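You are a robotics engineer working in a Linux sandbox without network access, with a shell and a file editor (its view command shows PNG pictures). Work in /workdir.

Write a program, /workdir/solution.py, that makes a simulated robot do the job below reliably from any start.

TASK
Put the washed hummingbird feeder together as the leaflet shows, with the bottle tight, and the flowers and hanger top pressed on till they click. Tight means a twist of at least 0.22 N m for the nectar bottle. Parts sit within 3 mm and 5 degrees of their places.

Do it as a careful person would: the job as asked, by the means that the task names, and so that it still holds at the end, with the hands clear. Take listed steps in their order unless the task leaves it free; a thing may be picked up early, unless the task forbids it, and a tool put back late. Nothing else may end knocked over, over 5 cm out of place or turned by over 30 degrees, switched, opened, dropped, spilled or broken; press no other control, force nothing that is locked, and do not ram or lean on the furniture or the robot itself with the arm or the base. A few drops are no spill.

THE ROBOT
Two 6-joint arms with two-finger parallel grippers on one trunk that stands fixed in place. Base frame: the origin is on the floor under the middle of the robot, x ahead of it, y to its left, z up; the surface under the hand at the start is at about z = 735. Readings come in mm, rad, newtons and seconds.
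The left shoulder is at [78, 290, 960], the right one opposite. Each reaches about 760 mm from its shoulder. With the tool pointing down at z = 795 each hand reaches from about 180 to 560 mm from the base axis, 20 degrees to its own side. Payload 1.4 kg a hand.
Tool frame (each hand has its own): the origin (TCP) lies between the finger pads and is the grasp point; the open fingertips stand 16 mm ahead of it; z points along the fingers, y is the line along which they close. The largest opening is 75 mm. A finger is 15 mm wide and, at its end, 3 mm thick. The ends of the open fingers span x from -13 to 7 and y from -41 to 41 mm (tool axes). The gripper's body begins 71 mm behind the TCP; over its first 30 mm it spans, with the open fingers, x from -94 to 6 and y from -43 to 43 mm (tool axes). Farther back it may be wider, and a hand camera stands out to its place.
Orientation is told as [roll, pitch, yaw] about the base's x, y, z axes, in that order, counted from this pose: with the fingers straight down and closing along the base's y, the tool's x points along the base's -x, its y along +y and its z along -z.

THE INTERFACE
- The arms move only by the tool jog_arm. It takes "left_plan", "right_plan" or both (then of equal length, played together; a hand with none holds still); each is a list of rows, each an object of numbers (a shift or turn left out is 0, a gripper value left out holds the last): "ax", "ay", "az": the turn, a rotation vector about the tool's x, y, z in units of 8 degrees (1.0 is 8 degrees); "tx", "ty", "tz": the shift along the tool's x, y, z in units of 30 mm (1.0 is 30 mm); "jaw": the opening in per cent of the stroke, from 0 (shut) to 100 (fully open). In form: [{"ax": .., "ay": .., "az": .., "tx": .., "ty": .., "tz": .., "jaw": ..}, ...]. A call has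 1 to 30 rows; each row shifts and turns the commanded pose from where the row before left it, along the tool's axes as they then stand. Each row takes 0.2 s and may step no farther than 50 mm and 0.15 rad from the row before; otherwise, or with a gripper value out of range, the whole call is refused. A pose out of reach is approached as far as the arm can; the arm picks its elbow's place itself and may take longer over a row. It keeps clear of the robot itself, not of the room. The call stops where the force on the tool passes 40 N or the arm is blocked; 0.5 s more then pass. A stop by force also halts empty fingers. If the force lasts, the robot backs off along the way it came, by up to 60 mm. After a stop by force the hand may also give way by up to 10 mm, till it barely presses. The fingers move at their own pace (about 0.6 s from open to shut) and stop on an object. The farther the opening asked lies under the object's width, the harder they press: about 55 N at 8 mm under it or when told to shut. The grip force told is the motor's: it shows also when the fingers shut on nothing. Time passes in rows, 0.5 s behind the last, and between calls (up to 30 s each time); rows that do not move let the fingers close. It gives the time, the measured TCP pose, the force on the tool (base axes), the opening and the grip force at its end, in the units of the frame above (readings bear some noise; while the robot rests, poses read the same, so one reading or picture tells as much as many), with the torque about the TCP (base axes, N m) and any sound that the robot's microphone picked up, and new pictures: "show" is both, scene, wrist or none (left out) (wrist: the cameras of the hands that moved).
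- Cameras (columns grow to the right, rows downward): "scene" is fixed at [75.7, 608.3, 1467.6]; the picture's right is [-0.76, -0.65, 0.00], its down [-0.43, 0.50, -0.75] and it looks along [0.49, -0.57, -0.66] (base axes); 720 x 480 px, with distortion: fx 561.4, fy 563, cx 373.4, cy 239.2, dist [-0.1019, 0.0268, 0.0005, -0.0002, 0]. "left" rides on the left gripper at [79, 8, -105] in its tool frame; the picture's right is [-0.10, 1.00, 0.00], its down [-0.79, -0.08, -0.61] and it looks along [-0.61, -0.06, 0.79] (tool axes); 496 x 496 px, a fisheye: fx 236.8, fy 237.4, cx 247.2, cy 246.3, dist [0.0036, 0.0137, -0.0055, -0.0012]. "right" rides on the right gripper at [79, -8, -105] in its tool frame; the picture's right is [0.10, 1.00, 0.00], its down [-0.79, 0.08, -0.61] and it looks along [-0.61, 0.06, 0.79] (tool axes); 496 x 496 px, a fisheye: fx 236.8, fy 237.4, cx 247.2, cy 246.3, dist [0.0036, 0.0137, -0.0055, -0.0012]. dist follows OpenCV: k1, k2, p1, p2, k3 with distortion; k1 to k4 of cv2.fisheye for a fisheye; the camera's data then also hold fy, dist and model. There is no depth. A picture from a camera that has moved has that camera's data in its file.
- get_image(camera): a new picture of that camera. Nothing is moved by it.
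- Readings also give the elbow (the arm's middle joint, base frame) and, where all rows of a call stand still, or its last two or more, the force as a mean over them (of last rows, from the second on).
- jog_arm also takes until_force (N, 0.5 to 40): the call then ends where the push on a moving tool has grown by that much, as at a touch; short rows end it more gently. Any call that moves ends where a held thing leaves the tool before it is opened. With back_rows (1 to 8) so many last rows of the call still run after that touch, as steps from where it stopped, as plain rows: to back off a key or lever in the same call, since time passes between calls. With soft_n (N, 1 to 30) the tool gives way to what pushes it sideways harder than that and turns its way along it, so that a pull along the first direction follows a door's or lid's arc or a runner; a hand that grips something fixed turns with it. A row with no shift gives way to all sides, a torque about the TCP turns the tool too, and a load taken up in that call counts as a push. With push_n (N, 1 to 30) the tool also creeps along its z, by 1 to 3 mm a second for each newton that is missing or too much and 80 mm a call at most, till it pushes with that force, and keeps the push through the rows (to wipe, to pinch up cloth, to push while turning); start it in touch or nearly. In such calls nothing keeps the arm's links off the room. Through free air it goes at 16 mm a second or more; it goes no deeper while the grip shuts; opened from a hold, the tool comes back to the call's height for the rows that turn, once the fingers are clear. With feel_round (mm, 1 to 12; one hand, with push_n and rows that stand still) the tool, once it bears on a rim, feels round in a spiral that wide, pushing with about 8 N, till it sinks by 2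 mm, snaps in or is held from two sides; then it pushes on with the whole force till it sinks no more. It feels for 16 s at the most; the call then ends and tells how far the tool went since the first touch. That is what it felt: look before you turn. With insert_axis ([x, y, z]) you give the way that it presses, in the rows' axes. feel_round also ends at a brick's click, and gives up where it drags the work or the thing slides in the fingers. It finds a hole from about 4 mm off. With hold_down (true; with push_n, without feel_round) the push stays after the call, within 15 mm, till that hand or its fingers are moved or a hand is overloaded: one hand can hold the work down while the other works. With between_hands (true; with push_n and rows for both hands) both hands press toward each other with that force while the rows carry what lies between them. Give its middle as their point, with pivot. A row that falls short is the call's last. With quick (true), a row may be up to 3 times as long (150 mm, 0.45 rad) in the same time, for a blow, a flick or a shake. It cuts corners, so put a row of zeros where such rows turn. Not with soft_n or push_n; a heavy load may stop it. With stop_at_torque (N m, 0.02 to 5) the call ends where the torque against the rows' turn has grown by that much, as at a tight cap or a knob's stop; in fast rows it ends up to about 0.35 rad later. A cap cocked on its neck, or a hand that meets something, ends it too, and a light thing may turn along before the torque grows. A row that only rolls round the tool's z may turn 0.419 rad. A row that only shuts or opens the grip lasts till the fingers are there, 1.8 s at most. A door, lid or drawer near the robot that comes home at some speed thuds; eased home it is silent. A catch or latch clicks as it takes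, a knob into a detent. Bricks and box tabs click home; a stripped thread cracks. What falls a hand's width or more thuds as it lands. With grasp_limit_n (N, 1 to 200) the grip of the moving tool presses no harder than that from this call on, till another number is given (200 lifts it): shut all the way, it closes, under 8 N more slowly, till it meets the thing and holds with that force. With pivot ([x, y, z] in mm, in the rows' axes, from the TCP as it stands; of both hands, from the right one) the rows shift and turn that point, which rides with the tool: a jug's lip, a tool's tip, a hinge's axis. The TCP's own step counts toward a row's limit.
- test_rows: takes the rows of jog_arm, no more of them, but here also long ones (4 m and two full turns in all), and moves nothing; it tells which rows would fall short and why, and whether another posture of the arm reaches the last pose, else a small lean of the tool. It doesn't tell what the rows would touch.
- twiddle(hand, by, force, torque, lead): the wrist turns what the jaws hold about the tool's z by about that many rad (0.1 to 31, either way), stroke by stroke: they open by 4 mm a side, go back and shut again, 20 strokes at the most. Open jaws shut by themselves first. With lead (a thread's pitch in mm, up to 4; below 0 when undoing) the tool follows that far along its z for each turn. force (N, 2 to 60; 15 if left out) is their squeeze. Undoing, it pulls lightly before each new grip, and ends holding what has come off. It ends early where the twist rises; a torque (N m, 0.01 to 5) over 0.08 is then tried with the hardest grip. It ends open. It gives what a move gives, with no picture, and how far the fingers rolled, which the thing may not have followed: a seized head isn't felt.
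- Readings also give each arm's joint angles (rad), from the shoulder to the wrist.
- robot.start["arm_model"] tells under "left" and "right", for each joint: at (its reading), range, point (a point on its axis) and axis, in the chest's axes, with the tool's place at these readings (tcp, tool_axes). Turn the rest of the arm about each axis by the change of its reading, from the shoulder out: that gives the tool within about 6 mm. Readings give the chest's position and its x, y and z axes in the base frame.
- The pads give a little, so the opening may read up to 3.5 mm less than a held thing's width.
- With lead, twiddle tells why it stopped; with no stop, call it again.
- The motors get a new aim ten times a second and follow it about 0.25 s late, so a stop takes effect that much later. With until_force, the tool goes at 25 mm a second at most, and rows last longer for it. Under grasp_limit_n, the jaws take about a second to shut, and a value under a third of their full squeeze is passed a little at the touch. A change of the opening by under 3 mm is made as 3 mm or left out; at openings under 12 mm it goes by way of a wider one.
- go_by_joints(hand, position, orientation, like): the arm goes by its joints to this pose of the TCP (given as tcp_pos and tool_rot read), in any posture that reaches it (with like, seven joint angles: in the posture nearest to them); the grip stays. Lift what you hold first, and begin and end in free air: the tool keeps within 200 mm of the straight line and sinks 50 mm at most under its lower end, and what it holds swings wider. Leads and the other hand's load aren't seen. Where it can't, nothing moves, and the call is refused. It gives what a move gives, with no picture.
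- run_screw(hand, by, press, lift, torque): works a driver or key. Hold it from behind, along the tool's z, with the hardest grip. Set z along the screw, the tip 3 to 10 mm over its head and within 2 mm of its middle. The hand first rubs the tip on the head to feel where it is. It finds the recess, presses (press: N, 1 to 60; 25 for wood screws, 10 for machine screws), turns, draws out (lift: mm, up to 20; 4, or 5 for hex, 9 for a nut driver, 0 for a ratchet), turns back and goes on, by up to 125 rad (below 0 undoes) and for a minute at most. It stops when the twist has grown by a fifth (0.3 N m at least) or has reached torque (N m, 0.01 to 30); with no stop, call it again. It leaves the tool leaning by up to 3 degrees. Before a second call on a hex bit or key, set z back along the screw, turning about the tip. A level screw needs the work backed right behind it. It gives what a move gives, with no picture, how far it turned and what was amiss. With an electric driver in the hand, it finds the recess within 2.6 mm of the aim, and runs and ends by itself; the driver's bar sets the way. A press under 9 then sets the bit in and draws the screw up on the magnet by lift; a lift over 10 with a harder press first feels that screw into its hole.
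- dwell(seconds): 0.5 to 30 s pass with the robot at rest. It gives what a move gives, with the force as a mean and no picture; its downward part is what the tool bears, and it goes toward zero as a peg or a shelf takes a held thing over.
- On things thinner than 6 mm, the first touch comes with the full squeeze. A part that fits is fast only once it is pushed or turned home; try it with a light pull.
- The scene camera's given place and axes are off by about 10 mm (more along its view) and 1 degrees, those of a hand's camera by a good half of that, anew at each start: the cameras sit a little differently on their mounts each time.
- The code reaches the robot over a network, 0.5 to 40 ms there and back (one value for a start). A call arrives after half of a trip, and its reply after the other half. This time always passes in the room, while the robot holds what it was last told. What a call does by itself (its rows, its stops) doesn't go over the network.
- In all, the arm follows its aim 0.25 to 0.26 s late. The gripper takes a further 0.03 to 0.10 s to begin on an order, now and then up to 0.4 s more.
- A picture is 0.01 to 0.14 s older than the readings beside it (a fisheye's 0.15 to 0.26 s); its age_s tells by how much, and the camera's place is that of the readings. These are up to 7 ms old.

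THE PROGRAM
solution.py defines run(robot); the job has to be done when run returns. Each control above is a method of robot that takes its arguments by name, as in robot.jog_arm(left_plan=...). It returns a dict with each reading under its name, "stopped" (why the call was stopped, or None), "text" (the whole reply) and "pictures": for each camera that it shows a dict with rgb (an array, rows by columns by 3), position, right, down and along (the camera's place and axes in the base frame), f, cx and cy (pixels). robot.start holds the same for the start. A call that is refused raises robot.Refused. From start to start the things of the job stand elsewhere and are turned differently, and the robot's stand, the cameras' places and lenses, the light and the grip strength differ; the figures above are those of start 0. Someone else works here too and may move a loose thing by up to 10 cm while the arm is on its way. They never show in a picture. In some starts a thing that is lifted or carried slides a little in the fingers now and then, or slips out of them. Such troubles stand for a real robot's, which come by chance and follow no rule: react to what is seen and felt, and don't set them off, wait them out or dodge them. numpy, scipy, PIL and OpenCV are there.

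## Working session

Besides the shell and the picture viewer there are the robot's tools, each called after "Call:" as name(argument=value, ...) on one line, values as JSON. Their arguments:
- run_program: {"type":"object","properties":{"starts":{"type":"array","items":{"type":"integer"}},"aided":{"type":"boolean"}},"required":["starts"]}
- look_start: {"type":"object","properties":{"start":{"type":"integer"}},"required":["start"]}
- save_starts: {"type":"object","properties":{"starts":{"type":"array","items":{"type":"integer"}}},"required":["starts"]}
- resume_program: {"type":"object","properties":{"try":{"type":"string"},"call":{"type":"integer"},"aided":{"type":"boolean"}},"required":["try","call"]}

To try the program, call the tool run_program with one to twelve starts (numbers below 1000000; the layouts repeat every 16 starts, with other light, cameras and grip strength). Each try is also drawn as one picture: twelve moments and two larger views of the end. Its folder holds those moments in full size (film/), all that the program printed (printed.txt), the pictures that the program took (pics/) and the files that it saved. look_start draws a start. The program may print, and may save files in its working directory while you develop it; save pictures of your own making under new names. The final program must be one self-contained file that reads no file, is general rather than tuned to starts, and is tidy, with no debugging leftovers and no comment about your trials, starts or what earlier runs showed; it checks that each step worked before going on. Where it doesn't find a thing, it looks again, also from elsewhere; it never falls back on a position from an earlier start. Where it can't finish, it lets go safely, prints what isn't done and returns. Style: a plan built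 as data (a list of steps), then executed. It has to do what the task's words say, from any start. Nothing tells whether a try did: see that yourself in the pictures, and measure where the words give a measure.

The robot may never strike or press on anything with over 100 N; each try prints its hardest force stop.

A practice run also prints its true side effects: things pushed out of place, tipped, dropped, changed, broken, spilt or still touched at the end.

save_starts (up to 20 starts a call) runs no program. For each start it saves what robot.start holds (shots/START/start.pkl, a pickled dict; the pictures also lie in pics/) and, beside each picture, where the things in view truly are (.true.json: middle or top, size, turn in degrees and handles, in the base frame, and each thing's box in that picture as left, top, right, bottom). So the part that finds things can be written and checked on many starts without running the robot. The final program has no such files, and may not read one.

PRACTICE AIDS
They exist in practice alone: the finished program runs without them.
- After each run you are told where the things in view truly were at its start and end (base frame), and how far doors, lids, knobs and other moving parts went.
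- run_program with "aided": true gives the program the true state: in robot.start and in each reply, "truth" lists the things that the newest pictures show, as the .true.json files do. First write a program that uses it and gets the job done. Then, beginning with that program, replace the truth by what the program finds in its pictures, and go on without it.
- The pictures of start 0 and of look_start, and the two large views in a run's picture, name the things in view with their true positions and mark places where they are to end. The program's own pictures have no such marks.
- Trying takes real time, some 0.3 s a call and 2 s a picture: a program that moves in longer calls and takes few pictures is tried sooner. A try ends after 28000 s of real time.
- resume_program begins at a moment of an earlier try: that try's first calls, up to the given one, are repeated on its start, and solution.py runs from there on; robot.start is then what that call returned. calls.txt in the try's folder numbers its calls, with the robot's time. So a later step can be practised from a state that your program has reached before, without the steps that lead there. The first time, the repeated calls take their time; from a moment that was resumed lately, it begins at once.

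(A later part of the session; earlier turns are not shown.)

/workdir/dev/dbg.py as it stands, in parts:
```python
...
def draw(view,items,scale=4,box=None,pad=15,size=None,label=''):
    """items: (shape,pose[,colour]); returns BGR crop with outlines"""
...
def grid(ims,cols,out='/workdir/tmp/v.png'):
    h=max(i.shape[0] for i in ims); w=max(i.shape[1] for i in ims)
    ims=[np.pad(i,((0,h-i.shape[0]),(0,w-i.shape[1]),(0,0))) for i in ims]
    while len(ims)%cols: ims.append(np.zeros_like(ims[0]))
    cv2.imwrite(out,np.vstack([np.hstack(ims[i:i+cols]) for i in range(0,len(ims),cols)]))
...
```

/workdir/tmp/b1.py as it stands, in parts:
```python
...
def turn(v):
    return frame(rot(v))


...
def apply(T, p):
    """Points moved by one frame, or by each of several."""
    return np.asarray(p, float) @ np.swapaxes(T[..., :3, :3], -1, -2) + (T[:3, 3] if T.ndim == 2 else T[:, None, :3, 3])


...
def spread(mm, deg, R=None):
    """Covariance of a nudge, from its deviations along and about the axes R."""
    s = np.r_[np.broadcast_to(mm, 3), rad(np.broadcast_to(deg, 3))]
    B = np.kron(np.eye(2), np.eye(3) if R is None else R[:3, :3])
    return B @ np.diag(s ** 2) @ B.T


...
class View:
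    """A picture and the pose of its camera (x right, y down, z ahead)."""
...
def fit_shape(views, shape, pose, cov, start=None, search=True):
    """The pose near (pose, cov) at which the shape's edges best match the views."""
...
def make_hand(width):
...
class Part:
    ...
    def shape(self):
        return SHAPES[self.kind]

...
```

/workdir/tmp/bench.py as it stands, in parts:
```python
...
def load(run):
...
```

```bash
cd /workdir; cat dev/src/b_parts.py dev/src/e_world.py; cat dev/src/d_arm.py
```

```text
from a_geom import *  # dev
# ---------------------------------------------------------------------------
# The parts, each from the middle of its underside, with z up as it is assembled
# ---------------------------------------------------------------------------

HEX = 1 / np.cos(np.pi / 6)
PEG_RADIUS, PIN_RADIUS = 80.0, 47.0
THREAD, PITCH = 9.0, 3.0  # the bottle runs down so far, so far a turn


def make_dish():
    inner, outer = 61.8, 65.1
    wall = np.array([[r, s * r * np.tan(np.pi / 6), z] for r in (inner, outer) for s in (-1, 1) for z in (0, 25.1)])
    solids = [lathe([(inner * HEX, 0), (inner * HEX, 3)], 6, np.pi / 6), lathe([(10.9, 3), (10.9, 51.5), (9.9, 52.5)])]
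    solids += around(6, wall) + around(6, box((outer, 90), (-7.9, 7.9), (0, 3.1)))
    solids += around(6, box((PEG_RADIUS - 2.8, PEG_RADIUS + 2.8), (-2.8, 2.8), (3.1, 19.2)))
    return Shape([(s, WHITE) for s in solids], step=2.5)


def make_cover():
    plate = lathe([(68.8 * HEX, 0), (68.8 * HEX, 9.2), (67.8 * HEX, 10.1)], 6, np.pi / 6)
    studs = [lathe([(18.9, 10.1), (18.9, 22)], 32), *around(6, lathe([(4, 10.1), (4, 17.2), (3.2, 18)], 16, at=(PIN_RADIUS, 0)))]
    feet = [ring(18.9, 10.1, 32), *around(6, ring(4, 10.1, 12, at=(PIN_RADIUS, 0)))]
    return Shape([(plate, RED)] + [(s, WHITE) for s in studs], [(h, Z) for h in (ring(11.8, 22), *feet)], step=2.5)


def make_perch():
    bar = apply(shift(29.1, 0, 3.1) @ turn(X * np.pi / 2), lathe([(2.6, -18.7), (3.4, -17.9), (3.4, 17.9), (2.6, 18.7)], 16))
    solids = [box((-7.95, 7.95), (-7.95, 7.95), (0, 15)), box((7.95, 29.1), (-2.9, 2.9), (0.1, 5)), bar]
    holes = [(ring(3.65 * 2 ** 0.5, z, 4, np.pi / 4), n) for z, n in ((15, Z), (0, -Z))]
    return Shape([(s, GREEN) for s in solids], holes, step=1.2)


def make_flower():
    solids = [lathe([(8.7, 0), (8.7, 11.9)])] + around(5, lathe([(8.22, 11.9), (8.22, 16.4)], 36, at=(5.92, 0)))
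    return Shape([(s, YELLOW) for s in solids], [(ring(4.4, 0), -Z), (ring(4.4, 16.4), Z)], step=1.2)


def make_bottle():
    solids = [(lathe([(21.2, 0), (21.2, 15.3)], 32), RED), (lathe([(5.1, 122), (5.1, 132.8), (4.1, 133.8)], 16), RED),
              (lathe([(16, 15.3), (28, 40.5), (28, 111), (20, 122)], 32), CLEAR)]
    return Shape(solids, [(ring(12, 0), -Z)])


def make_hanger():
    hoop = [apply(shift(0, 0, 30.4) @ turn(Y * k * np.pi / 8) @ shift(10, 0, 0), ring(2.4, 0, 12)) for k in range(17)]
    solids = [lathe([(28, 0), (28, 8.4), (17.6, 15.3), (5, 20.9)], 40)] + [np.vstack(pair) for pair in zip(hoop, hoop[1:])]
    return Shape([(s, RED) for s in solids], step=1.5, seam=0.12)


SHAPES = {"dish": make_dish(), "cover": make_cover(), "perch": make_perch(),
          "flower": make_flower(), "bottle": make_bottle(), "hanger": make_hanger()}
ROUND = ("flower", "hanger", "bottle")
FOLD = {"dish": 6, "cover": 6, "perch": 1, "flower": 24, "bottle": 24, "hanger": 24}  # like positions in a full turn


def aligned(kind, pose, like):
    """The pose, turned about its axis to the like position that is nearest to another."""
    spin, step = heading(inv(pose) @ like), 2 * np.pi / FOLD[kind]
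    return pose @ turn(Z * (spin if kind in ROUND else step * round(spin / step)))


# Where each part goes: the part that carries it, how many seats there are, where the first lies,
# how high above its seat the part stands if it misses its peg, and whether it clicks home.
Joint = namedtuple("Joint", "base count at ledge clicks")
JOINTS = {
    "perch": Joint("dish", 6, (PEG_RADIUS, 0, 3.1), 16.1, False),
    "cover": Joint("dish", 1, (0, 0, 19), 27.5, False),
    "flower": Joint("cover", 6, (PIN_RADIUS, 0, 10.1), 7.9, True),
    "bottle": Joint("dish", 1, (0, 0, 41), 11.5, False),
    "hanger": Joint("bottle", 1, (0, 0, 122), 11.8, True),
}
from d_arm import *  # dev
from b_parts import *  # dev
# ---------------------------------------------------------------------------
# What is on the table, and the room that it leaves for the hands
# ---------------------------------------------------------------------------

TABLE_TOP, MAT_TOP = 735.0, 747.0
UNSEEN = 895.0  # nothing on the table is higher than this
MAT_HALF = np.array([165.0, 355.0])
LEAFLET = Shape([(np.vstack([box((168, 300), (-208, 208), (-12,)), box((275, 300), (-208, 208), (310,))]), WHITE)], step=100)
# Points on the sight lines from the hand's camera to its fingertips.
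GAZE = np.array([(1 - t) * p + t * np.array([79, 0, -105]) for t in (0.33, 0.45, 0.6, 0.8) for p in ring(9, 12, 4)])


def skin(corners, spacing):
    """Points along the edges and face diagonals of a convex body."""
    pairs = {tuple(sorted(pair)) for face in ConvexHull(corners).simplices for pair in itertools.combinations(face, 2)}
    points = np.vstack([corners, *(Shape.dots(corners[a], corners[b], spacing) for a, b in pairs)])
    return points[np.unique(np.floor(points / (0.6 * spacing)), axis=0, return_index=True)[1]]


@lru_cache(None)
def hand_skin(width):
    fingers = make_hand(width).solids[:-1]
    body = box((-94, 9), (-48, 48), (-100, -62))
    rail = box((-94, -62), (-48, 48), (-51,))
    camera = box((64, 94), (-22, 22), (-127, -96))
    boom = box((0, 70), (-12, 12), (-135, -115))
    wrist = lathe([(36, -110), (36, -250)], 6, at=(-44, 0))
    points = [s.corners for s in fingers] + [skin(s.corners, 5 + 1.5 * k) for k, s in enumerate(fingers)]
    points += [body, rail, camera, skin(np.vstack([body, rail]), 24), skin(camera, 16), skin(boom, 30), skin(wrist, 45)]
    return np.unique(np.vstack(points).round(2), axis=0)


@lru_cache(None)
def part_skin(kind):
    return np.vstack([skin(s.corners, 5) for s in SHAPES[kind].solids])


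class Part:
    """A part, where it was last seen, and how well."""

    def __init__(self, kind, pose, merit=0.0):
        self.kind, self.pose, self.merit = kind, pose, merit
        self.seen = pose  # as the camera has it, which may be a little over or under the ground
        self.failures = 0  # how often it was not picked up from where it lies
        self.legs = 0  # how often it was carried while loose

    @property
    def shape(self):
        return SHAPES[self.kind]

    @property
    def middle(self):
        return apply(self.pose, self.shape.middle)

    @property
    def tilt(self):
        return angle(self.pose[:3, 2], Z)


class World:
    """The arms, the table, the mat (a frame at the middle of its top), the leaflet behind it, and the parts."""

    def __init__(self, arms):
        self.arms = arms
        self.floor = UNSEEN  # the hands stay above this
        self.mat = self.site = shift(570, 0, MAT_TOP)  # the site is where the feeder is put together
        self.dish = Part("dish", self.site)
        self.parts = [self.dish]
        self.mounted = {}  # (kind, number) of a seat: the part on it
        self.surveyed = self.tight = False
        self.located = True  # whether the feeder was there at the last look
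        self.missed = self.site[:3, 3]  # where a part was last missed
        self.shake = 0.0  # grows with each mishap, so that the next try goes another way
        self.rng = np.random.default_rng(0)

    @property
    def feeder(self):
        return [self.dish, *self.mounted.values()]

    def loose(self, kind=None):
        return [part for part in self.parts if part not in self.feeder and kind in (None, part.kind)]

    def base(self, kind):
        """The part that carries those of this kind."""
        return self.mounted.get((JOINTS[kind].base, 0), self.dish)

    def seat(self, kind, number):
        return self.base(kind).pose @ turn(Z * number * np.pi / 3) @ shift(JOINTS[kind].at)

    def free_seats(self, kind):
        return [number for number in range(JOINTS[kind].count) if (kind, number) not in self.mounted]

    def put(self, part, pose):
        """Notes a new pose; the feeder's parts move together."""
        move = pose @ inv(part.pose)
        for each in self.carried(part):
            each.pose = trued(move @ each.pose)

    def carried(self, part):
        """What moves with a part."""
        return self.feeder if part in self.feeder else [part]

    def forget(self, part):
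        """Notes that a part has to be sought anew."""
        if part in self.feeder:
            self.located = False
        elif part in self.parts:
            self.parts.remove(part)
            self.missed = part.middle

    def off_mat(self, p):
        """How far points lie beside the mat; negative over it."""
        return (abs(apply(inv(self.mat), p)[..., :2]) - MAT_HALF).max(-1)

    def ground(self, p):
        return np.where(self.off_mat(p) < 0, MAT_TOP, TABLE_TOP)

    def stretch(self, p):
        """How far out from the nearer shoulder points lie."""
        return np.min([norm((p - arm.root - arm.flaws[12:])[..., :2], axis=-1) for arm in self.arms], axis=0)

    def room(self, poses, points, ignore=(), most=25.0):
        """The least distance from the points, carried to each pose, to anything."""
        p = apply(poses, points)
        room = np.minimum(p[..., 2] - self.floor, np.maximum(self.off_mat(p) - 1, p[..., 2] - MAT_TOP)).clip(max=most)
        lowest, highest = p.min((0, 1)) - most, p.max((0, 1)) + most
        for shape, pose in [(LEAFLET, self.mat)] + [(part.shape, part.pose) for part in self.parts if part not in ignore]:
            corners = apply(pose, shape.corners)
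            low, high = corners.min(0), corners.max(0)
            if (low < highest).all() and (high > lowest).all():
                near = np.nonzero((p[..., 2] < high[2] + most) & (p[..., 0] > low[0] - most))
                inside = ((p[near] > low - most) & (p[near] < high + most)).all(1)
                near = tuple(index[inside] for index in near)
                room[near] = np.minimum(room[near], shape.distance(apply(inv(pose), p[near])))
        return room.min(-1)
from c_vision import *  # dev
# ---------------------------------------------------------------------------
# The arms
# ---------------------------------------------------------------------------

AXES = (2, 1, 1, 1, 0, 2)
LINKS = np.array([[20.4, 0, 0], [0, 0, 264], [-59.9, 0, 245], [0.4, 0, 74.5], [0, 0, 0], [44, 0, 165.7]])
MASSES = np.array([0, 1.47, 0.98, 0.47, 0.4, 0.7])
FOREARM, STRAIGHT = norm(LINKS[2]), np.arctan2(59.9, 245)
LOWEST = np.array([-2.5, -1.53, STRAIGHT + 0.21, -1.53, -1.53, -2.05])
HIGHEST = np.array([2.5, 2.05, 3.05, 1.53, 1.53, 2.05])
EASY_ELBOW = 0.8  # straighter than this, the readings lose touch with the true arm
DOWN = np.diag([-1.0, 1, -1])
STIFFNESS = np.array([80, 80, 80, 10, 10, 10]) * 1000.0  # N mm a radian
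WIDEST = 75.0

# What the robot keeps its hands from, counted from a shoulder with y outward: the beam that carries the arms, and
# upright posts (x, y, top, radius) for the arm's own foot and the other arm at home. The hand counts as balls.
BEAM = np.array([105, 130, -100])
POSTS = np.array([[0, 0, 0, 65], [0, -600, 400, 65], [170, -740, 400, 70]])
BALLS = np.array([[84, 0, -115, 25], [-38, 0, -65, 75], [-40, 0, -175, 42], [-55, 0, -235, 25], [-17, 0, -15, 47]])

# What parts the true arm from its readings: joint offsets, the joints' give per N m, a shift of the shoulder.
USUAL_FLAWS = np.r_[np.zeros(6), rad([0, 0.06, 0.01, 0.4, 0.5, 2.0]), np.zeros(3)]
FLAW_SPREAD = np.r_[rad([2, 1.5, 1.5, 4, 4, 4]), rad([0.01, 0.02, 0.03, 0.15, 0.5, 0.5]), 15, 15, 15]


def about(axis, a):
    """Rotations about a coordinate axis by an array of angles."""
    i, j = (axis + 1) % 3, (axis + 2) % 3
    R = np.zeros(np.shape(a) + (3, 3))
    R[..., axis, axis] = 1
    R[..., i, i] = R[..., j, j] = np.cos(a)
    R[..., j, i], R[..., i, j] = np.sin(a), -np.sin(a)
    return R


def chain(q):
    """The tool's pose from the shoulder, and a point and the direction of each joint's axis."""
    R, p, points, axes = np.eye(3), np.zeros(q.shape[:-1] + (3,)), [], []
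    for k, axis in enumerate(AXES):
        R = R @ about(axis, q[..., k])
        points.append(p)
        axes.append(R[..., axis])
        p = p + R @ LINKS[k]
    return frame(R, p), points, axes


def forward(q):
    return chain(q)[0]


def weight(q):
    """The torque of the arm's weight on each joint."""
    tool, points, axes = chain(q)
    middles = [(a + b) / 2 for a, b in zip(points, points[1:])] + [(tool @ [-30, 0, -90, 1])[..., :3]]
    levers = [sum(MASSES[m] * (middles[m] - points[k]) for m in range(k, 6)) for k in range(6)]
    return np.stack([(np.cross(r, -0.00981 * Z) * a).sum(-1) for r, a in zip(levers, axes)], -1)


def inverse(T):
    """Joint angles for tool poses; the elbow comes out straight where they are out of reach."""
    wrist = T[..., :3, 3] - T[..., :3, :3] @ LINKS[5]
    yaw = np.arctan2(wrist[..., 1], wrist[..., 0])
    M = about(2, -yaw) @ T[..., :3, :3]
    pitch = np.arctan2(M[..., 0, 2], M[..., 2, 2]) % (2 * np.pi)
    w = (about(2, -yaw) @ wrist[..., None])[..., 0] - about(1, pitch) @ LINKS[3] - LINKS[0]
    upper = LINKS[1, 2]
    bend = np.arccos(np.clip(((w * w).sum(-1) - upper ** 2 - FOREARM ** 2) / (2 * upper * FOREARM), -1, 1))
    lift = np.arctan2(w[..., 0], w[..., 2]) - np.arctan2(FOREARM * np.sin(bend), upper + FOREARM * np.cos(bend))
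    return np.stack([yaw, lift, bend + STRAIGHT, pitch - lift - bend - STRAIGHT,
                     -np.arcsin(np.clip(M[..., 1, 2], -1, 1)), np.arctan2(M[..., 1, 0], M[..., 1, 1])], -1)


def upright(azimuth, lean, roll=0.0):
    """A tool orientation: fingers leaning from straight down toward an azimuth, rolled about themselves."""
    return about(2, azimuth) @ about(1, -lean) @ DOWN @ about(2, roll)


# The hand in the tool's frame. Finger sections: z, back face x, thickness.
FINGER = [(16, -4.3, 2.5), (6, -16.1, 4.3), (-5, -25.5, 5.7), (-20, -37.6, 10.3), (-36, -50.5, 17), (-52, -67.3, 23.2)]
TIP = 16.0


@lru_cache(None)
def make_hand(width):
    cuts = [box((back, 6 + 0.02 * (TIP - z)), (width / 2 + 0.04 * (TIP - z), width / 2 + thick), (z,)) for z, back, thick in FINGER]
    solids = [np.vstack(pair) * [1, s, 1] for pair in zip(cuts, cuts[1:]) for s in (1, -1)]
    half = max(43, width / 2 + 24)
    hand = Shape([(s, BLACK) for s in solids + [box((-94, 7), (-half, half), (-100, -62))]], step=1.0, seam=0.15)
    hand.edges = hand.edges[hand.edges["p"][:, 2] > -45]
    return hand


class Mishap(Exception):
    """Something did not go as it should; the step is taken up again from what is then seen."""


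class Arm:
    """One arm: its readings, where its hand truly is, and its moves. Poses are the true tool's."""

    def __init__(self, robot, name):
        self.robot, self.name = robot, name
        self.side = 1 if name == "left" else -1
        self.root = np.add(robot.start["chest position"], (60, 300 * self.side, 0))
        self.flaws = USUAL_FLAWS
        self.rounds = []  # the sightings from which the flaws were reckoned
        self.white = np.full(3, 180.0)  # the colour of the grey mat in this hand's camera
        self.held = self.in_hand = None  # the part in the fingers, and its pose in the tool's frame
        self.clicked = False  # whether a click was heard since the held part was taken
        self.read(robot.start)
        self.aim, self.adrift = self.q, True  # the joint angles last commanded, and whether they are in doubt
        self.mount = inv(shift(self.root) @ forward(self.q)) @ camera_pose(robot.start["pictures"][name])

    def read(self, reply):
        R = Rotation.from_euler("xyz", reply[self.name + "_tool_rot"]).as_matrix() @ DOWN
        self.q = inverse(frame(R, reply[self.name + "_tcp_pos"] - self.root))
        self.width = reply[self.name + "_width"]
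        self.force, self.moment = np.array(reply[self.name + "_ft_force"]), np.array(reply[self.name + "_moment"])
        self.clicked |= "snap" in str(reply.get("heard"))

    def tool(self, q, flaws=None):
        flaws = self.flaws if flaws is None else flaws
        return shift(self.root + flaws[12:]) @ forward(q + flaws[:6] + flaws[6:12] * weight(q))

    def joints(self, T):
        """The readings at which the tool truly has these poses; past a limit where it cannot."""
        true = inverse(shift(-self.root - self.flaws[12:]) @ T)
        q = true - self.flaws[:6] - self.flaws[6:12] * weight(true)
        q[..., 2] = np.where(true[..., 2] < STRAIGHT + 0.1, STRAIGHT, q[..., 2])
        return q

    def leeway(self, q):
        """How far joint angles stay from their nearest limit (rad); 150 mm of room to the robot's body count as 1."""
        p = apply(forward(q), BALLS[:, :3]) * (1, self.side, 1)
        rooms = [norm(np.maximum(p - BEAM, 0), axis=-1)]
        rooms += [norm(np.maximum(p - (x, y, top), (-1e4, -1e4, 0)), axis=-1) - radius for x, y, top, radius in POSTS]
        return np.minimum(np.minimum(q - LOWEST, HIGHEST - q).min(-1), (np.min(rooms, 0) - BALLS[:, 3]).min(-1) / 150)

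    @property
    def pose(self):
        return self.tool(self.q)

    def jog(self, rows, **options):
        try:
            reply = self.robot.jog_arm(**{self.name + "_plan": rows}, **options)
        except self.robot.Refused as why:
            raise Mishap(f"a move was refused ({why})") from why
        self.read(reply)
        trace(self, rows, options, reply)  # dev
        why = reply["stopped"] or next((key for key in reply if "out of reach" in key), None)
        if why:
            self.aim, self.adrift = self.q, True
            raise Mishap(f"the {self.name} arm stopped ({why})")
        return reply

    def anchor(self):
        """Makes the commanded pose, which a stop leaves only roughly known, certain again."""
        T = shift(self.root) @ forward(self.aim)
        with suppress(self.robot.Refused):
            self.read(self.robot.go_by_joints(hand=self.name, position=T[:3, 3].tolist(),
                                              orientation=Rotation.from_matrix(T[:3, :3] @ DOWN).as_euler("xyz").tolist()))
            self.adrift = False

    def command(self, aims):
        """Commands joint angles, one row each, or more where they lie far apart."""
        aims = np.clip(aims, LOWEST - 0.03, HIGHEST + 0.03)
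        aims = np.vstack([sweep(a, b, 36) for a, b in zip([self.aim, *aims], aims)] + [np.zeros((0, 6))])
        for first in range(0, len(aims), 30):
            some = aims[first:first + 30]
            poses = forward(np.vstack([self.aim, some]))
            self.jog([row(step) for step in inv(poses[:-1]) @ poses[1:]])
            self.aim = some[-1]

    def follow(self, path):
        """Moves through joint angles, the command staying as far ahead of the readings as it is."""
        self.command(path + self.aim - self.q)

    def travel(self, path):
        """Moves through joint angles, the command's lead fading on the way."""
        self.command(path + np.linspace(self.aim - self.q, 0, len(path) + 1)[1:])

    def glide(self, goal, pace=10.0):
        """Moves in a straight line, pace millimetres a row."""
        path = self.joints(line(self.pose, goal, pace))
        if self.leeway(path).min() < -0.03:
            raise Mishap("a place is out of reach")
        self.follow(path)

    def settle(self, goal, within=0.9, tries=6):
        """Corrects for the joints' friction until the tool rests at the goal, or on something, or can reach no farther."""
        for _ in range(tries):
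            miss = gap(self.pose, goal)
            step = nudge(self.pose, 0.8 * miss)
            if norm(miss * [1, 1, 1, 30, 30, 30]) < within or self.force @ unit(miss[:3]) < -4.5 or self.leeway(self.joints(step)) < -0.03:
                break
            self.glide(step)

    def lead(self, force, point):
        """How far the command must lead the joints for a point of the tool to press with a force."""
        motion = gap(self.pose, self.tool(self.q + 1e-5 * np.eye(6))) / 1e-5
        return motion @ np.r_[force, np.cross(point - self.pose[:3, 3], force)] / STIFFNESS

    def ease(self):
        """Takes the command back until the tool hardly bears down any more."""
        for _ in range(4):
            if self.force[2] > 3.5:
                self.command([self.aim + self.lead(Z * (self.force[2] - 1), self.pose[:3, 3])])

    def twist(self, point):
        """The torque on the tool about the vertical through a point (N m)."""
        return self.moment[2] + np.cross(self.pose[:3, 3] - point, self.force)[2] / 1000

    def jaws(self, width):
        self.jog([{"jaw": float(np.clip(100 * width / WIDEST, 0, 100))}, {}, {}], grasp_limit_n=200)

    def pinch(self, width):
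        """Shuts the fingers gently, so that nothing is shot out of them, and then firmly if they have met that width."""
        for force in (7, 200):
            self.jog([{"jaw": 0}, {}, {}], grasp_limit_n=force)
            log("  width", self.width, width)  # dev
            if not -4 < self.width - width < 3:
                return False
        return True

    def look(self):
        picture = self.jog([{}, {}], show="wrist")["pictures"][self.name]
        view = View(picture, self.pose @ self.mount, self.white)
        view.screens.append((make_hand(round(self.width)), self.pose, 1.0))
        keep_view(self, picture, view)  # dev
        return view


def row(step):
    turned, shifted = np.degrees(rotvec(step)) / 8, step[:3, 3] / 30
    return dict(zip(("ax", "ay", "az", "tx", "ty", "tz"), map(float, (*turned, *shifted))))


def line(start, goal, pace):
    whole = gap(start, goal)
    n = int(max(norm(whole[:3]) / pace, norm(whole[3:]) / (0.006 * pace))) + 1
    return np.array([nudge(start, whole * k / n) for k in range(1, n + 1)])


def sweep(a, b, pace=30.0):
    """Joint angles from a to b, in steps of at most pace millimetres and with no joint much faster."""
    elbow = abs(b[2] - a[2]) / (0.12 * max(min(a[2], b[2]) - STRAIGHT, 0.15))  # it is slowest where it is nearly straight
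    for n in itertools.count(int(max(abs(b - a).max() / (0.0036 * pace), elbow)) + 1):
        path = np.linspace(a, b, n + 1)
        T = forward(path)
        steps = inv(T[:-1]) @ T[1:]
        if norm(steps[:, :3, 3], axis=1).max() < pace and norm(rotvec(steps), axis=1).max() < 0.004 * pace:
            return path[1:]
```

```bash
cd /workdir; grep -a "pulled" runs/05[56]*/log.txt | cut -c1-170; cat dev/sub.py
```

```text
runs/055_start68/log.txt:[1037]   pulled [ 0.2 -0.4  9.2  0.1  0.5  0. ] [-1.3  0.2 -2.5]
runs/055_start69/log.txt:[723]   pulled [-4.3  2.5 19.1 -0.2 -0.7  0. ] [ 0.9 -0.5 -0.9]
runs/055_start69/log.txt:[729]   pulled [-0.3  0.4  9.4  1.6  1.5 -0. ] [ 0.3 -0.5 -2.2]
runs/055_start73/log.txt:[770]   pulled [ 0.5 -0.2  9.4  0.3  0.3 -0. ] [-0.5 -0.3 -2.7]
runs/055_start78/log.txt:[776]   pulled [ 0.3 -0.7  9.3  0.9  0.4 -0. ] [-0.8  0.8 -3.1]
runs/055_start80/log.txt:[689]   pulled [-5.3 -4.9 17.6  1.9 -2.5 -0. ] [ 0.3 -0.6 -0.9]
runs/055_start80/log.txt:[695]   pulled [ 0.5 -0.1  8.8 -0.3  0.7 -0. ] [ 0.1 -0.3 -2.6]
runs/055_start81/log.txt:[718]   pulled [ 0.  -0.1  8.8  0.1  0.3 -0. ] [-0.5 -0.7 -3.3]
runs/055_start82/log.txt:[764]   pulled [ 1.5  1.4  7.9  0.4 -0.6 -0. ] [-0.9  0.8 -2.3]
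runs/056_start84/log.txt:[966]   pulled [ 0.7 -0.1  9.1 -0.1  0.3  0. ] [-0.6  0.6 -2.6]
runs/056_start85/log.txt:[766]   pulled [ 2.6 -3.   6.6 -0.2 -0.5  0. ] [-0.5 -1.1 -2.6]
runs/056_start86/log.txt:[794]   pulled [ 2.9 -3.   6.3 -0.1 -0.5 -0. ] [ 0.1 -0.9 -2.3]
runs/056_start87/log.txt:[827]   pulled [ 1.3  1.1  7.8  0.2 -0.3 -0. ] [ 0.4  0.  -2.8]
runs/056_start88/log.txt:[733]   pulled [ 0.5 -0.   8.9 -0.1 -0.7 -0. ] [-0.6  0.4 -2.7]
runs/056_start89/log.txt:[820]   pulled [ 0.5  0.   9.3 -0.2  0.   0. ] [-0.9 -0.6 -2.5]
runs/056_start90/log.txt:[901]   pulled [ 2.5  0.3  9.   0.   0.5 -0. ] [ 0.9  0.2 -2.6]
runs/056_start91/log.txt:[775]   pulled [-13.3   7.1  16.9  -1.5  -0.3  -0. ] [ 0.  -0.5 -0.8]
runs/056_start91/log.txt:[781]   pulled [-10.2   7.3  19.3   2.7   3.   -0. ] [ 0.1 -0.2  0.2]
runs/056_start91/log.txt:[787]   pulled [ 1.  -0.7  8.9  0.8  1.  -0. ] [ 0.4  0.2 -2.1]
runs/056_start92/log.txt:[705]   pulled [ 0.4 -0.1  9.5 -0.5  0.   0. ] [ 0.   0.  -2.6]
runs/056_start93/log.txt:[952]   pulled [-5.1 -4.4 17.   0.2  0.7  0. ] [ 0.7  0.6 -0.7]
runs/056_start93/log.txt:[958]   pulled [-4.2 -3.9 16.8  0.1  0.3 -0. ] [-0.2 -0.4 -0.1]
runs/056_start93/log.txt:[996]   pulled [ 0.4 -0.5  9.3  0.3  0.1 -0. ] [-0.7  0.9 -3.2]
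runs/056_start95/log.txt:[944]   pulled [ 0.6 -0.   9.6  0.2  0.3 -0. ] [-0.8 -0.5 -2.6]
def sub(path,a,b,n=1):
    path='/workdir/dev/src/'+path.removesuffix('.py')+'.py'
    s=open(path).read(); assert s.count(a)>=1,(path,a); open(path,'w').write(s.replace(a,b) if n==0 else s.replace(a,b,n))
def between(path,a,b,new):
    """replace from the start of a up to (not including) b"""
    path='/workdir/dev/src/'+path.removesuffix('.py')+'.py'
    s=open(path).read(); i=s.index(a); j=len(s) if b is None else s.index(b,i+1); open(path,'w').write(s[:i]+new+s[j:])
```

```bash
cd /workdir; grep -a -n "MISHAP" runs/056_start83/log.txt runs/056_start91/log.txt runs/056_start90/log.txt | cut -c1-200; cat dev/lg.sh; cat tmp/hp.py | head -60
```

```text
runs/056_start83/log.txt:382:[370] MISHAP the right arm stopped (stopped in row 4 (right hand): the held thing left the tool; the commanded pose is now the measured one)
runs/056_start83/log.txt:790:[740] MISHAP the flower lies otherwise than it seemed to
runs/056_start83/log.txt:841:[775] MISHAP the bottle lies otherwise than it seemed to
runs/056_start83/log.txt:888:[807] MISHAP the bottle pushes the feeder along
runs/056_start83/log.txt:933:[818] MISHAP the bottle is out of reach
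runs/056_start83/log.txt:936:[818] MISHAP the bottle is out of reach
runs/056_start83/log.txt:939:[818] MISHAP the bottle is out of reach
runs/056_start83/log.txt:942:[818] MISHAP the bottle is out of reach
runs/056_start91/log.txt:829:[722] MISHAP the bottle lies otherwise than it seemed to
runs/056_start91/log.txt:845:[738] MISHAP the bottle is not where it should be
runs/056_start91/log.txt:848:[739] MISHAP the left arm stopped (stopped in row 14 (left hand): the force on the tool passed its limit at 40 N (the readings are from after the stop); the commanded pose
runs/056_start90/log.txt:123:[70] MISHAP the flower lies otherwise than it seemed to
runs/056_start90/log.txt:544:[551] MISHAP the left arm stopped (stopped in row 6 (left hand): the held thing left the tool; the commanded pose is now the measured one)
runs/056_start90/log.txt:559:[572] MISHAP the left arm stopped (stopped in row 6 (left hand): the held thing left the tool; the commanded pose is now the measured one)
runs/056_start90/log.txt:1265:[1337] MISHAP the hanger pushes the feeder along
runs/056_start90/log.txt:1357:[1401] MISHAP the hanger does not go on
runs/056_start90/log.txt:1445:[1464] MISHAP the hanger does not go on
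runs/056_start90/log.txt:1468:[1479] MISHAP the hanger lies otherwise than it seemed to
#!/bin/bash
# lg.sh RUN FROM TO [pattern to drop]
awk -F'[][]' -v a=$2 -v b=$3 '$2>=a && $2<=b' /workdir/runs/$1/log.txt | grep -v "${4:-guess\|  fine}" | sed 's/  */ /g; s/\[ /[/g' | cut -c1-${5:-150}
import sys; sys.path[:0]=['/workdir/dev/src','/workdir/dev']
from k_job import *
import pickle,devlog,dbg
E=pickle.load(open('tmp/hb.pkl','rb'))
PIN=Shape([(lathe([(5.1,122),(5.1,132.8),(4.1,133.8)],24),RED)],step=0.8)
ims=[]
for ep in E:
    x=ep[0]; d=x['d']; v=View(d['picture'],d['pose'],d['white']); v.screens.append((make_hand(round(d['width'])),d['hand'],1.0))
    hp=nudge(x['bottle']@shift(0,0,122),x['g']); v.screens.append((SHAPES['hanger'],hp,0.5))
    fit=best_fit([v],PIN,x['bottle'],spread((2,2,0.5),0.01),6)
    s=hp[:3,3]-d['pose'][:3,3]; u=unit(s); lat=unit(np.cross(Z,s)); up=np.cross(u,lat); B=np.array([lat,up])
    bias=np.mean([y['g'][:3]-y['e'] for y in ep if y['h']['tilt']<3] or [np.full(3,np.nan)],0); cor=gap(x['bottle'],fit.pose)[:3]
    print(x['run'][5:],x['c'],'z',x['g'][2],'score %.2f'%fit.score,fit.count,'bias',B@bias,'cor',B@cor,'left',B@(bias-cor))
    v.screens[1:]=[]; ims.append(dbg.draw(v,[(PIN,x['bottle'],(0,255,255)),(PIN,fit.pose)],size=(200,200),label=x['run'][-2:],pad=12))
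dbg.grid(ims,7)
```

```bash
cd /workdir; dev/lg.sh 056_start83 790 818 | tail -60; dev/lg.sh 056_start91 722 745
```

```text
[791] follow bottle 0.62 0.63 238 [0.4 -0.5 0.2 -1.8 0. -0. ]
[793] feeder 0.53 848 [0.1 1.7 -1.2 0.2 0.1 -0.3]
[793] follow bottle 0.49 0.49 238 [-0. 0. 0. -0.3 0.2 -5.5]
[793] enter 0 0 [-10. -5.5 26.7 -1.1 1.4 0. ] [0.1 0. 0.5]
[795] feeder 0.48 755 [0.4 -0.4 0.4 -0. 0. -0.1]
[795] follow bottle 0.50 0.52 237 [-0. -0.1 0.1 -0.3 -0.1 15.5]
[795] enter 1 0 [2.5 3.1 21.8 0.3 -0.6 -0. ] [-0.2 0.7 -0.8]
[797] feeder 0.49 769 [-0.1 0.5 0.3 0.1 -0.1 0.1]
[797] follow bottle 0.44 0.43 238 [-0. 0. -0. 0.2 -0.1 14.4]
[797] enter 2 0 [-0.9 -1.2 12.8 0.3 -0.1 -0. ] [-1. 0. 0.]
[799] feeder 0.49 771 [0.2 0.2 -0.1 -0. -0. -0.1]
[799] follow bottle 0.44 0.45 238 [-0.1 0.1 -0. 0. -0. 3.4]
[799] enter 3 0 [0.4 -0.7 15.2 0.3 -0.2 -0. ] [0.6 -0.2 -0.3]
[801] feeder 0.49 745 [-0.2 0.2 -0.1 0.1 -0. 0. ]
[801] follow bottle 0.37 0.43 238 [-0.6 0.9 -1. 0.6 0.7 -12.5]
[801] enter 10 1 [3.3 3.2 7.7 1.3 -0.9 -0. ] [-0.7 -0.3 0.9]
[803] feeder 0.49 742 [-3.5 -3.3 -0.3 -0.1 0.2 -0.3]
[803] follow bottle 0.38 0.43 237 [-0. -0.1 -0. -0. 0. -1.9]
[803] enter 11 1 [3.2 3.1 7.7 1.3 -1.1 -0. ] [-0.4 0.8 1.4]
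[805] feeder 0.48 741 [-3.2 -4.3 0.3 -0.1 0.2 -0.1]
[805] follow bottle 0.39 0.45 237 [-0. -0.2 0.1 -0.1 -0.4 12.1]
[805] enter 12 1 [3.2 3. 7.7 1.2 -1. -0. ] [-0.2 1. 0.6]
[807] feeder 0.49 744 [-2.6 -2.8 -0.3 -0.1 -0.2 -0. ]
[807] follow bottle 0.40 0.47 238 [-0.1 -0.1 0.1 -0.1 0.1 -0.2]
[807] enter 13 1 [3. 2.7 7.9 1.1 -0.9 -0. ] [0.1 0.2 0.5]
[807] MISHAP the bottle pushes the feeder along
[807] ==== STEP set the bottle on the post t 1593.20 cpu 335 wall 2340
[810] follow bottle 0.28 0.61 239 [2.4 0.8 13.3 16.6 7.6 -2.1]
[810] seen hanger [182.9 -253.7 748.9] 20.67 0.09 was 0.32
[818] seen bottle [186. -193.5 789.2] 91.51 -0.07 was -inf
[818] by edges bottle 0.27 227 [2.9 19.4 8.8 -20.8 7.4 -10.6] -0.07
[818] drag bottle [186. -193.5 789.2] left inf [15. 70. 0.] 35.00 [-0.9 0.4 -0.2] [-1.19, 0.81, 1.39, 0.37, 0.29, -0.68] []
[818] MISHAP the bottle is out of reach
[818] ==== STEP set the bottle on the post t 1624.50 cpu 376 wall 2467
[818] drag bottle [186. -193.5 789.2] left inf [15. 70. 0.] 35.00 [-0.9 0.4 -0.2] [-1.19, 0.81, 1.39, 0.37, 0.29, -0.68] []
[818] MISHAP the bottle is out of reach
[818] ==== STEP set the bottle on the post t 1624.50 cpu 376 wall 2468
[818] drag bottle [186. -193.5 789.2] left inf [15. 70. 0.] 35.00 [-0.9 0.4 -0.2] [-1.19, 0.81, 1.39, 0.37, 0.29, -0.68] []
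[818] MISHAP the bottle is out of reach
[818] ==== STEP set the bottle on the post t 1624.50 cpu 376 wall 2469
[818] drag bottle [186. -193.5 789.2] left inf [15. 70. 0.] 35.00 [-0.9 0.4 -0.2] [-1.19, 0.81, 1.39, 0.37, 0.29, -0.68] []
[818] MISHAP the bottle is out of reach
[818] ==== STEP set the bottle on the post t 1624.50 cpu 377 wall 2470
[722] seen bottle [299.8 241.4 763. ] 90.57 0.31 was -inf
[722] found [-6.1 -13.9 -0.2 -0.9 0.5 -0.2]
[722] MISHAP the bottle lies otherwise than it seemed to
[722] ==== STEP set the bottle on the post t 1475.70 cpu 296 wall 2167
[722] leg bottle [299.9 241.5 763.5] 90.57 left 2.23 0 [461.3 -10.9 887.4] 30.57 59.70
[725] seen bottle [299.6 241.6 762.8] 91.48 0.38 was -inf
[725] found [-0.1 0.2 -0.1 -0.8 0.5 -0.2]
[725] raw [-0. -0.1 -1. ]
[732] follow bottle 0.56 0.57 250 [0.3 0.3 -0.1 2.2 4.6 -0.1]
[732] at [1.3 0.5 -0.8 -0.2 0.1 0.1]
[733] width 54.10 55
[734] width 53.40 55
[736] follow bottle 0.54 0.54 223 [-0.3 -0. -0.1 -2.5 -4.6 0.1]
[738] feeder 0.53 1143 [-1.6 -1.6 -0.8 -0.9 -0.3 0.1]
[738] follow bottle 0.18 0.17 234 [1.9 2.4 2.4 0.3 0.8 -11.8]
[738] MISHAP the bottle is not where it should be
[738] ==== STEP set the bottle on the post t 1504.30 cpu 301 wall 2202
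[739] t=1508.6 left n=24 {} p=[415.1 116.6 861.2] F=[0.1, 0.6, -1.1] M=[-0.01, 0.01, -0.01] w=53.0 stop=stopped in row 14 (left hand): the force on th
[739] MISHAP the left arm stopped (stopped in row 14 (left hand): the force on the tool passed its limit at 40 N (the readings are from after the stop
[739] ==== STEP set the bottle on the post t 1508.60 cpu 301 wall 2204
[742] follow bottle 0.13 0.18 235 [3.1 -3.6 -0.5 -0.7 -0.1 0.5]
[742] seen bottle [291.2 239. 780.2] 67.17 0.05 was 0.38
```

```bash
cd /workdir; cat dev/devlog.py | head -120; ls runs/056_start91 | grep -E "07(2|3|4)"
```

```text
"""Logging for development only."""
import numpy as np, pickle, os, time
np.set_printoptions(linewidth=250,suppress=True,precision=1)
S=dict(calls=0,pics=0,t=0,verbose=False,truth={},file=None,sk=0,quiet=False)
def fmt(a):
    if isinstance(a,(float,np.floating)): return f'{a:.2f}'
    if isinstance(a,np.ndarray):
        if a.dtype==bool: return ''.join('01'[int(x)] for x in a.ravel())
        if a.shape==(6,) : return str(np.r_[a[:3],np.degrees(a[3:])].round(1)) if abs(a[3:]).max()<3.2 and S.get('gap',True) else str(a.round(2))
        return str(a.round(1))
    return str(a)
def log(*a):
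    line=f"[{S['calls']}] "+' '.join(map(fmt,a))
    if S['file'] is None:
        if not S['quiet']: print(line)
    else: S['file'].write(line+'\n'); S['file'].flush()
def extra(r): return {k:v for k,v in r.items() if not k.startswith(('left_','right_','chest','left joints','right joints')) and k not in('text','t','stopped','pictures','truth','arm_model','stops so far')}
def trace(arm,rows,options,r):
    h=arm.name
    if S['verbose'] or r['stopped'] or extra(r):
        log(f"    t={r['t']} {h} n={len(rows)} {options} p={arm.pose[:3,3].round(1)} F={r[h+'_ft_force']} M={r[h+'_moment']} w={r[h+'_width']} stop={r['stopped']} {extra(r)}")
def keep(name,thing):
    if S['file'] is not None: pickle.dump(thing,open(name+'.pkl','wb'))
def sketch(view,items,label=''):
    if S['file'] is None: return
    import dbg, cv2
    im=dbg.draw(view,items,size=(500,500),label=f"{S['calls']} "+label,pad=40); cv2.imwrite(f"v{S['calls']:04d}_{S['sk']%10}.jpg",im); S['sk']+=1
class Spy:
    """Counts calls and notes the truth."""
    def __init__(self,robot,first=0):
        self.__dict__.update(robot=robot,start=robot.start,Refused=robot.Refused); S['file']=open('log.txt','w'); S['calls']=first
    def __getattr__(self,name):
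        f=getattr(self.robot,name)
        def call(**k):
            r=f(**k); S['calls']+=1; S['t']=r.get('t')
            if r.get('pictures') and 'truth' in r: S['truth']=r['truth']
            return r
        return call
def keep_view(arm,picture,view):
    if S['file'] is not None: pickle.dump(dict(picture=picture,pose=view.pose,white=arm.white,hand=arm.pose,width=arm.width,arm=arm.name,truth=S['truth']),open(f"p{S['calls']:04d}.pkl",'wb'))
def checkpoint(world,name):
    """Saves the world so that a run can be resumed at this call."""
    log('==== STEP',name,'t',S['t'],'cpu',round(time.process_time()),'wall',round(time.time()-S.setdefault('t0',time.time())))
    if S['file'] is None: return
    robots=[a.robot for a in world.arms]
    for a in world.arms: a.robot=None
    pickle.dump(world,open(f"w{S['calls']:04d}.pkl",'wb'))
    for a,r in zip(world.arms,robots): a.robot=r
    if S.get("stop") and S["stop"](world,name): raise Stop
def restore(robot,run,call):
    world=pickle.load(open(f'/workdir/runs/{run}/w{call:04d}.pkl','rb')); spy=Spy(robot,call)
    for a in world.arms: a.robot=spy; a.clicked=False; a.read(robot.start)
    return world
class Stop(Exception): pass
def upgrade(world):
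    """old checkpoints"""
    world.surveyed=True
    for a in world.arms: a.adrift=True
    return world
p0073.pkl
p0722.pkl
p0725.pkl
p0732.pkl
p0736.pkl
p0738.pkl
p0742.pkl
p0748.pkl
p1074.pkl
v0073_0.jpg
v0732_9.jpg
v0736_0.jpg
v1074_5.jpg
w0722.pkl
w0738.pkl
w0739.pkl
```

```bash
cd /workdir; export OMP_NUM_THREADS=1 OPENBLAS_NUM_THREADS=1; pkill -f tmp/mc.py; awk '{print $3}' tmp/mc1.txt | sort | uniq -c
cat > tmp/sw.py <<'E'
import sys; sys.path[:0]=['/workdir/dev/src','/workdir/dev']
from k_job import *
import pickle,devlog,dbg
W=pickle.load(open('runs/056_start91/w0738.pkl','rb')); arm=W.arms[0]; part=arm.held
ims=[]
for c in (738,742):
    d=pickle.load(open(f'runs/056_start91/p{c:04d}.pkl','rb'))
    v=View(d['picture'],d['pose'],d['white']); v.screens.append((make_hand(round(d['width'])),d['hand'],1.0))
    fits=[(a,fit_shape([v],part.shape,d['hand']@turn(Y*rad(a))@arm.in_hand,spread(3,3))) for a in range(-60,61,8)]
    print([(a,round(f.score,2),f.count) for a,f in fits])
    f=max(fits,key=lambda x:x[1].score)[1]
    print([t for t in d['truth'] if 'bottle' in t['name']] if isinstance(d['truth'],list) else d['truth'], apply(f.pose,part.shape.middle))
    ims.append(dbg.draw(v,[(part.shape,d['hand']@arm.in_hand,(0,255,255)),(part.shape,f.pose)],size=(500,500),label=str(c),pad=40))
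dbg.grid(ims,2)
E
python3 tmp/sw.py 2>&1 | cut -c1-600
```

```text
     56 ok
[(-60, 0.21, 258), (-52, 0.21, 264), (-44, 0.26, 282), (-36, 0.38, 249), (-28, 0.35, 249), (-20, 0.18, 225), (-12, 0.2, 215), (-4, 0.18, 237), (4, 0.18, 228), (12, 0.19, 245), (20, 0.17, 238), (28, 0.19, 221), (36, 0.19, 194), (44, 0.16, 207), (52, 0.17, 259), (60, 0.15, 241)]
[{'name': 'nectar bottle', 'centre': [499.0, -22.0, 887.0], 'size': [54.0, 54.0, 134.0], 'yaw': 150.0, 'tilt': 30, 'foot_top_z': [815.0, 959.0]}] [479.9 -29.4 891. ]
[(-60, 0.13, 235), (-52, 0.16, 244), (-44, 0.19, 238), (-36, 0.48, 241), (-28, 0.51, 239), (-20, 0.45, 229), (-12, 0.21, 223), (-4, 0.17, 222), (4, 0.17, 217), (12, 0.18, 235), (20, 0.17, 207), (28, 0.15, 202), (36, 0.11, 199), (44, 0.24, 201), (52, 0.11, 244), (60, 0.09, 249)]
[{'name': 'nectar bottle', 'centre': [303.0, 249.0, 780.0], 'size': [54.0, 54.0, 134.0], 'yaw': 178.0, 'tilt': 67, 'foot_top_z': [727.0, 833.0]}] [291.2 238.9 780. ]
```

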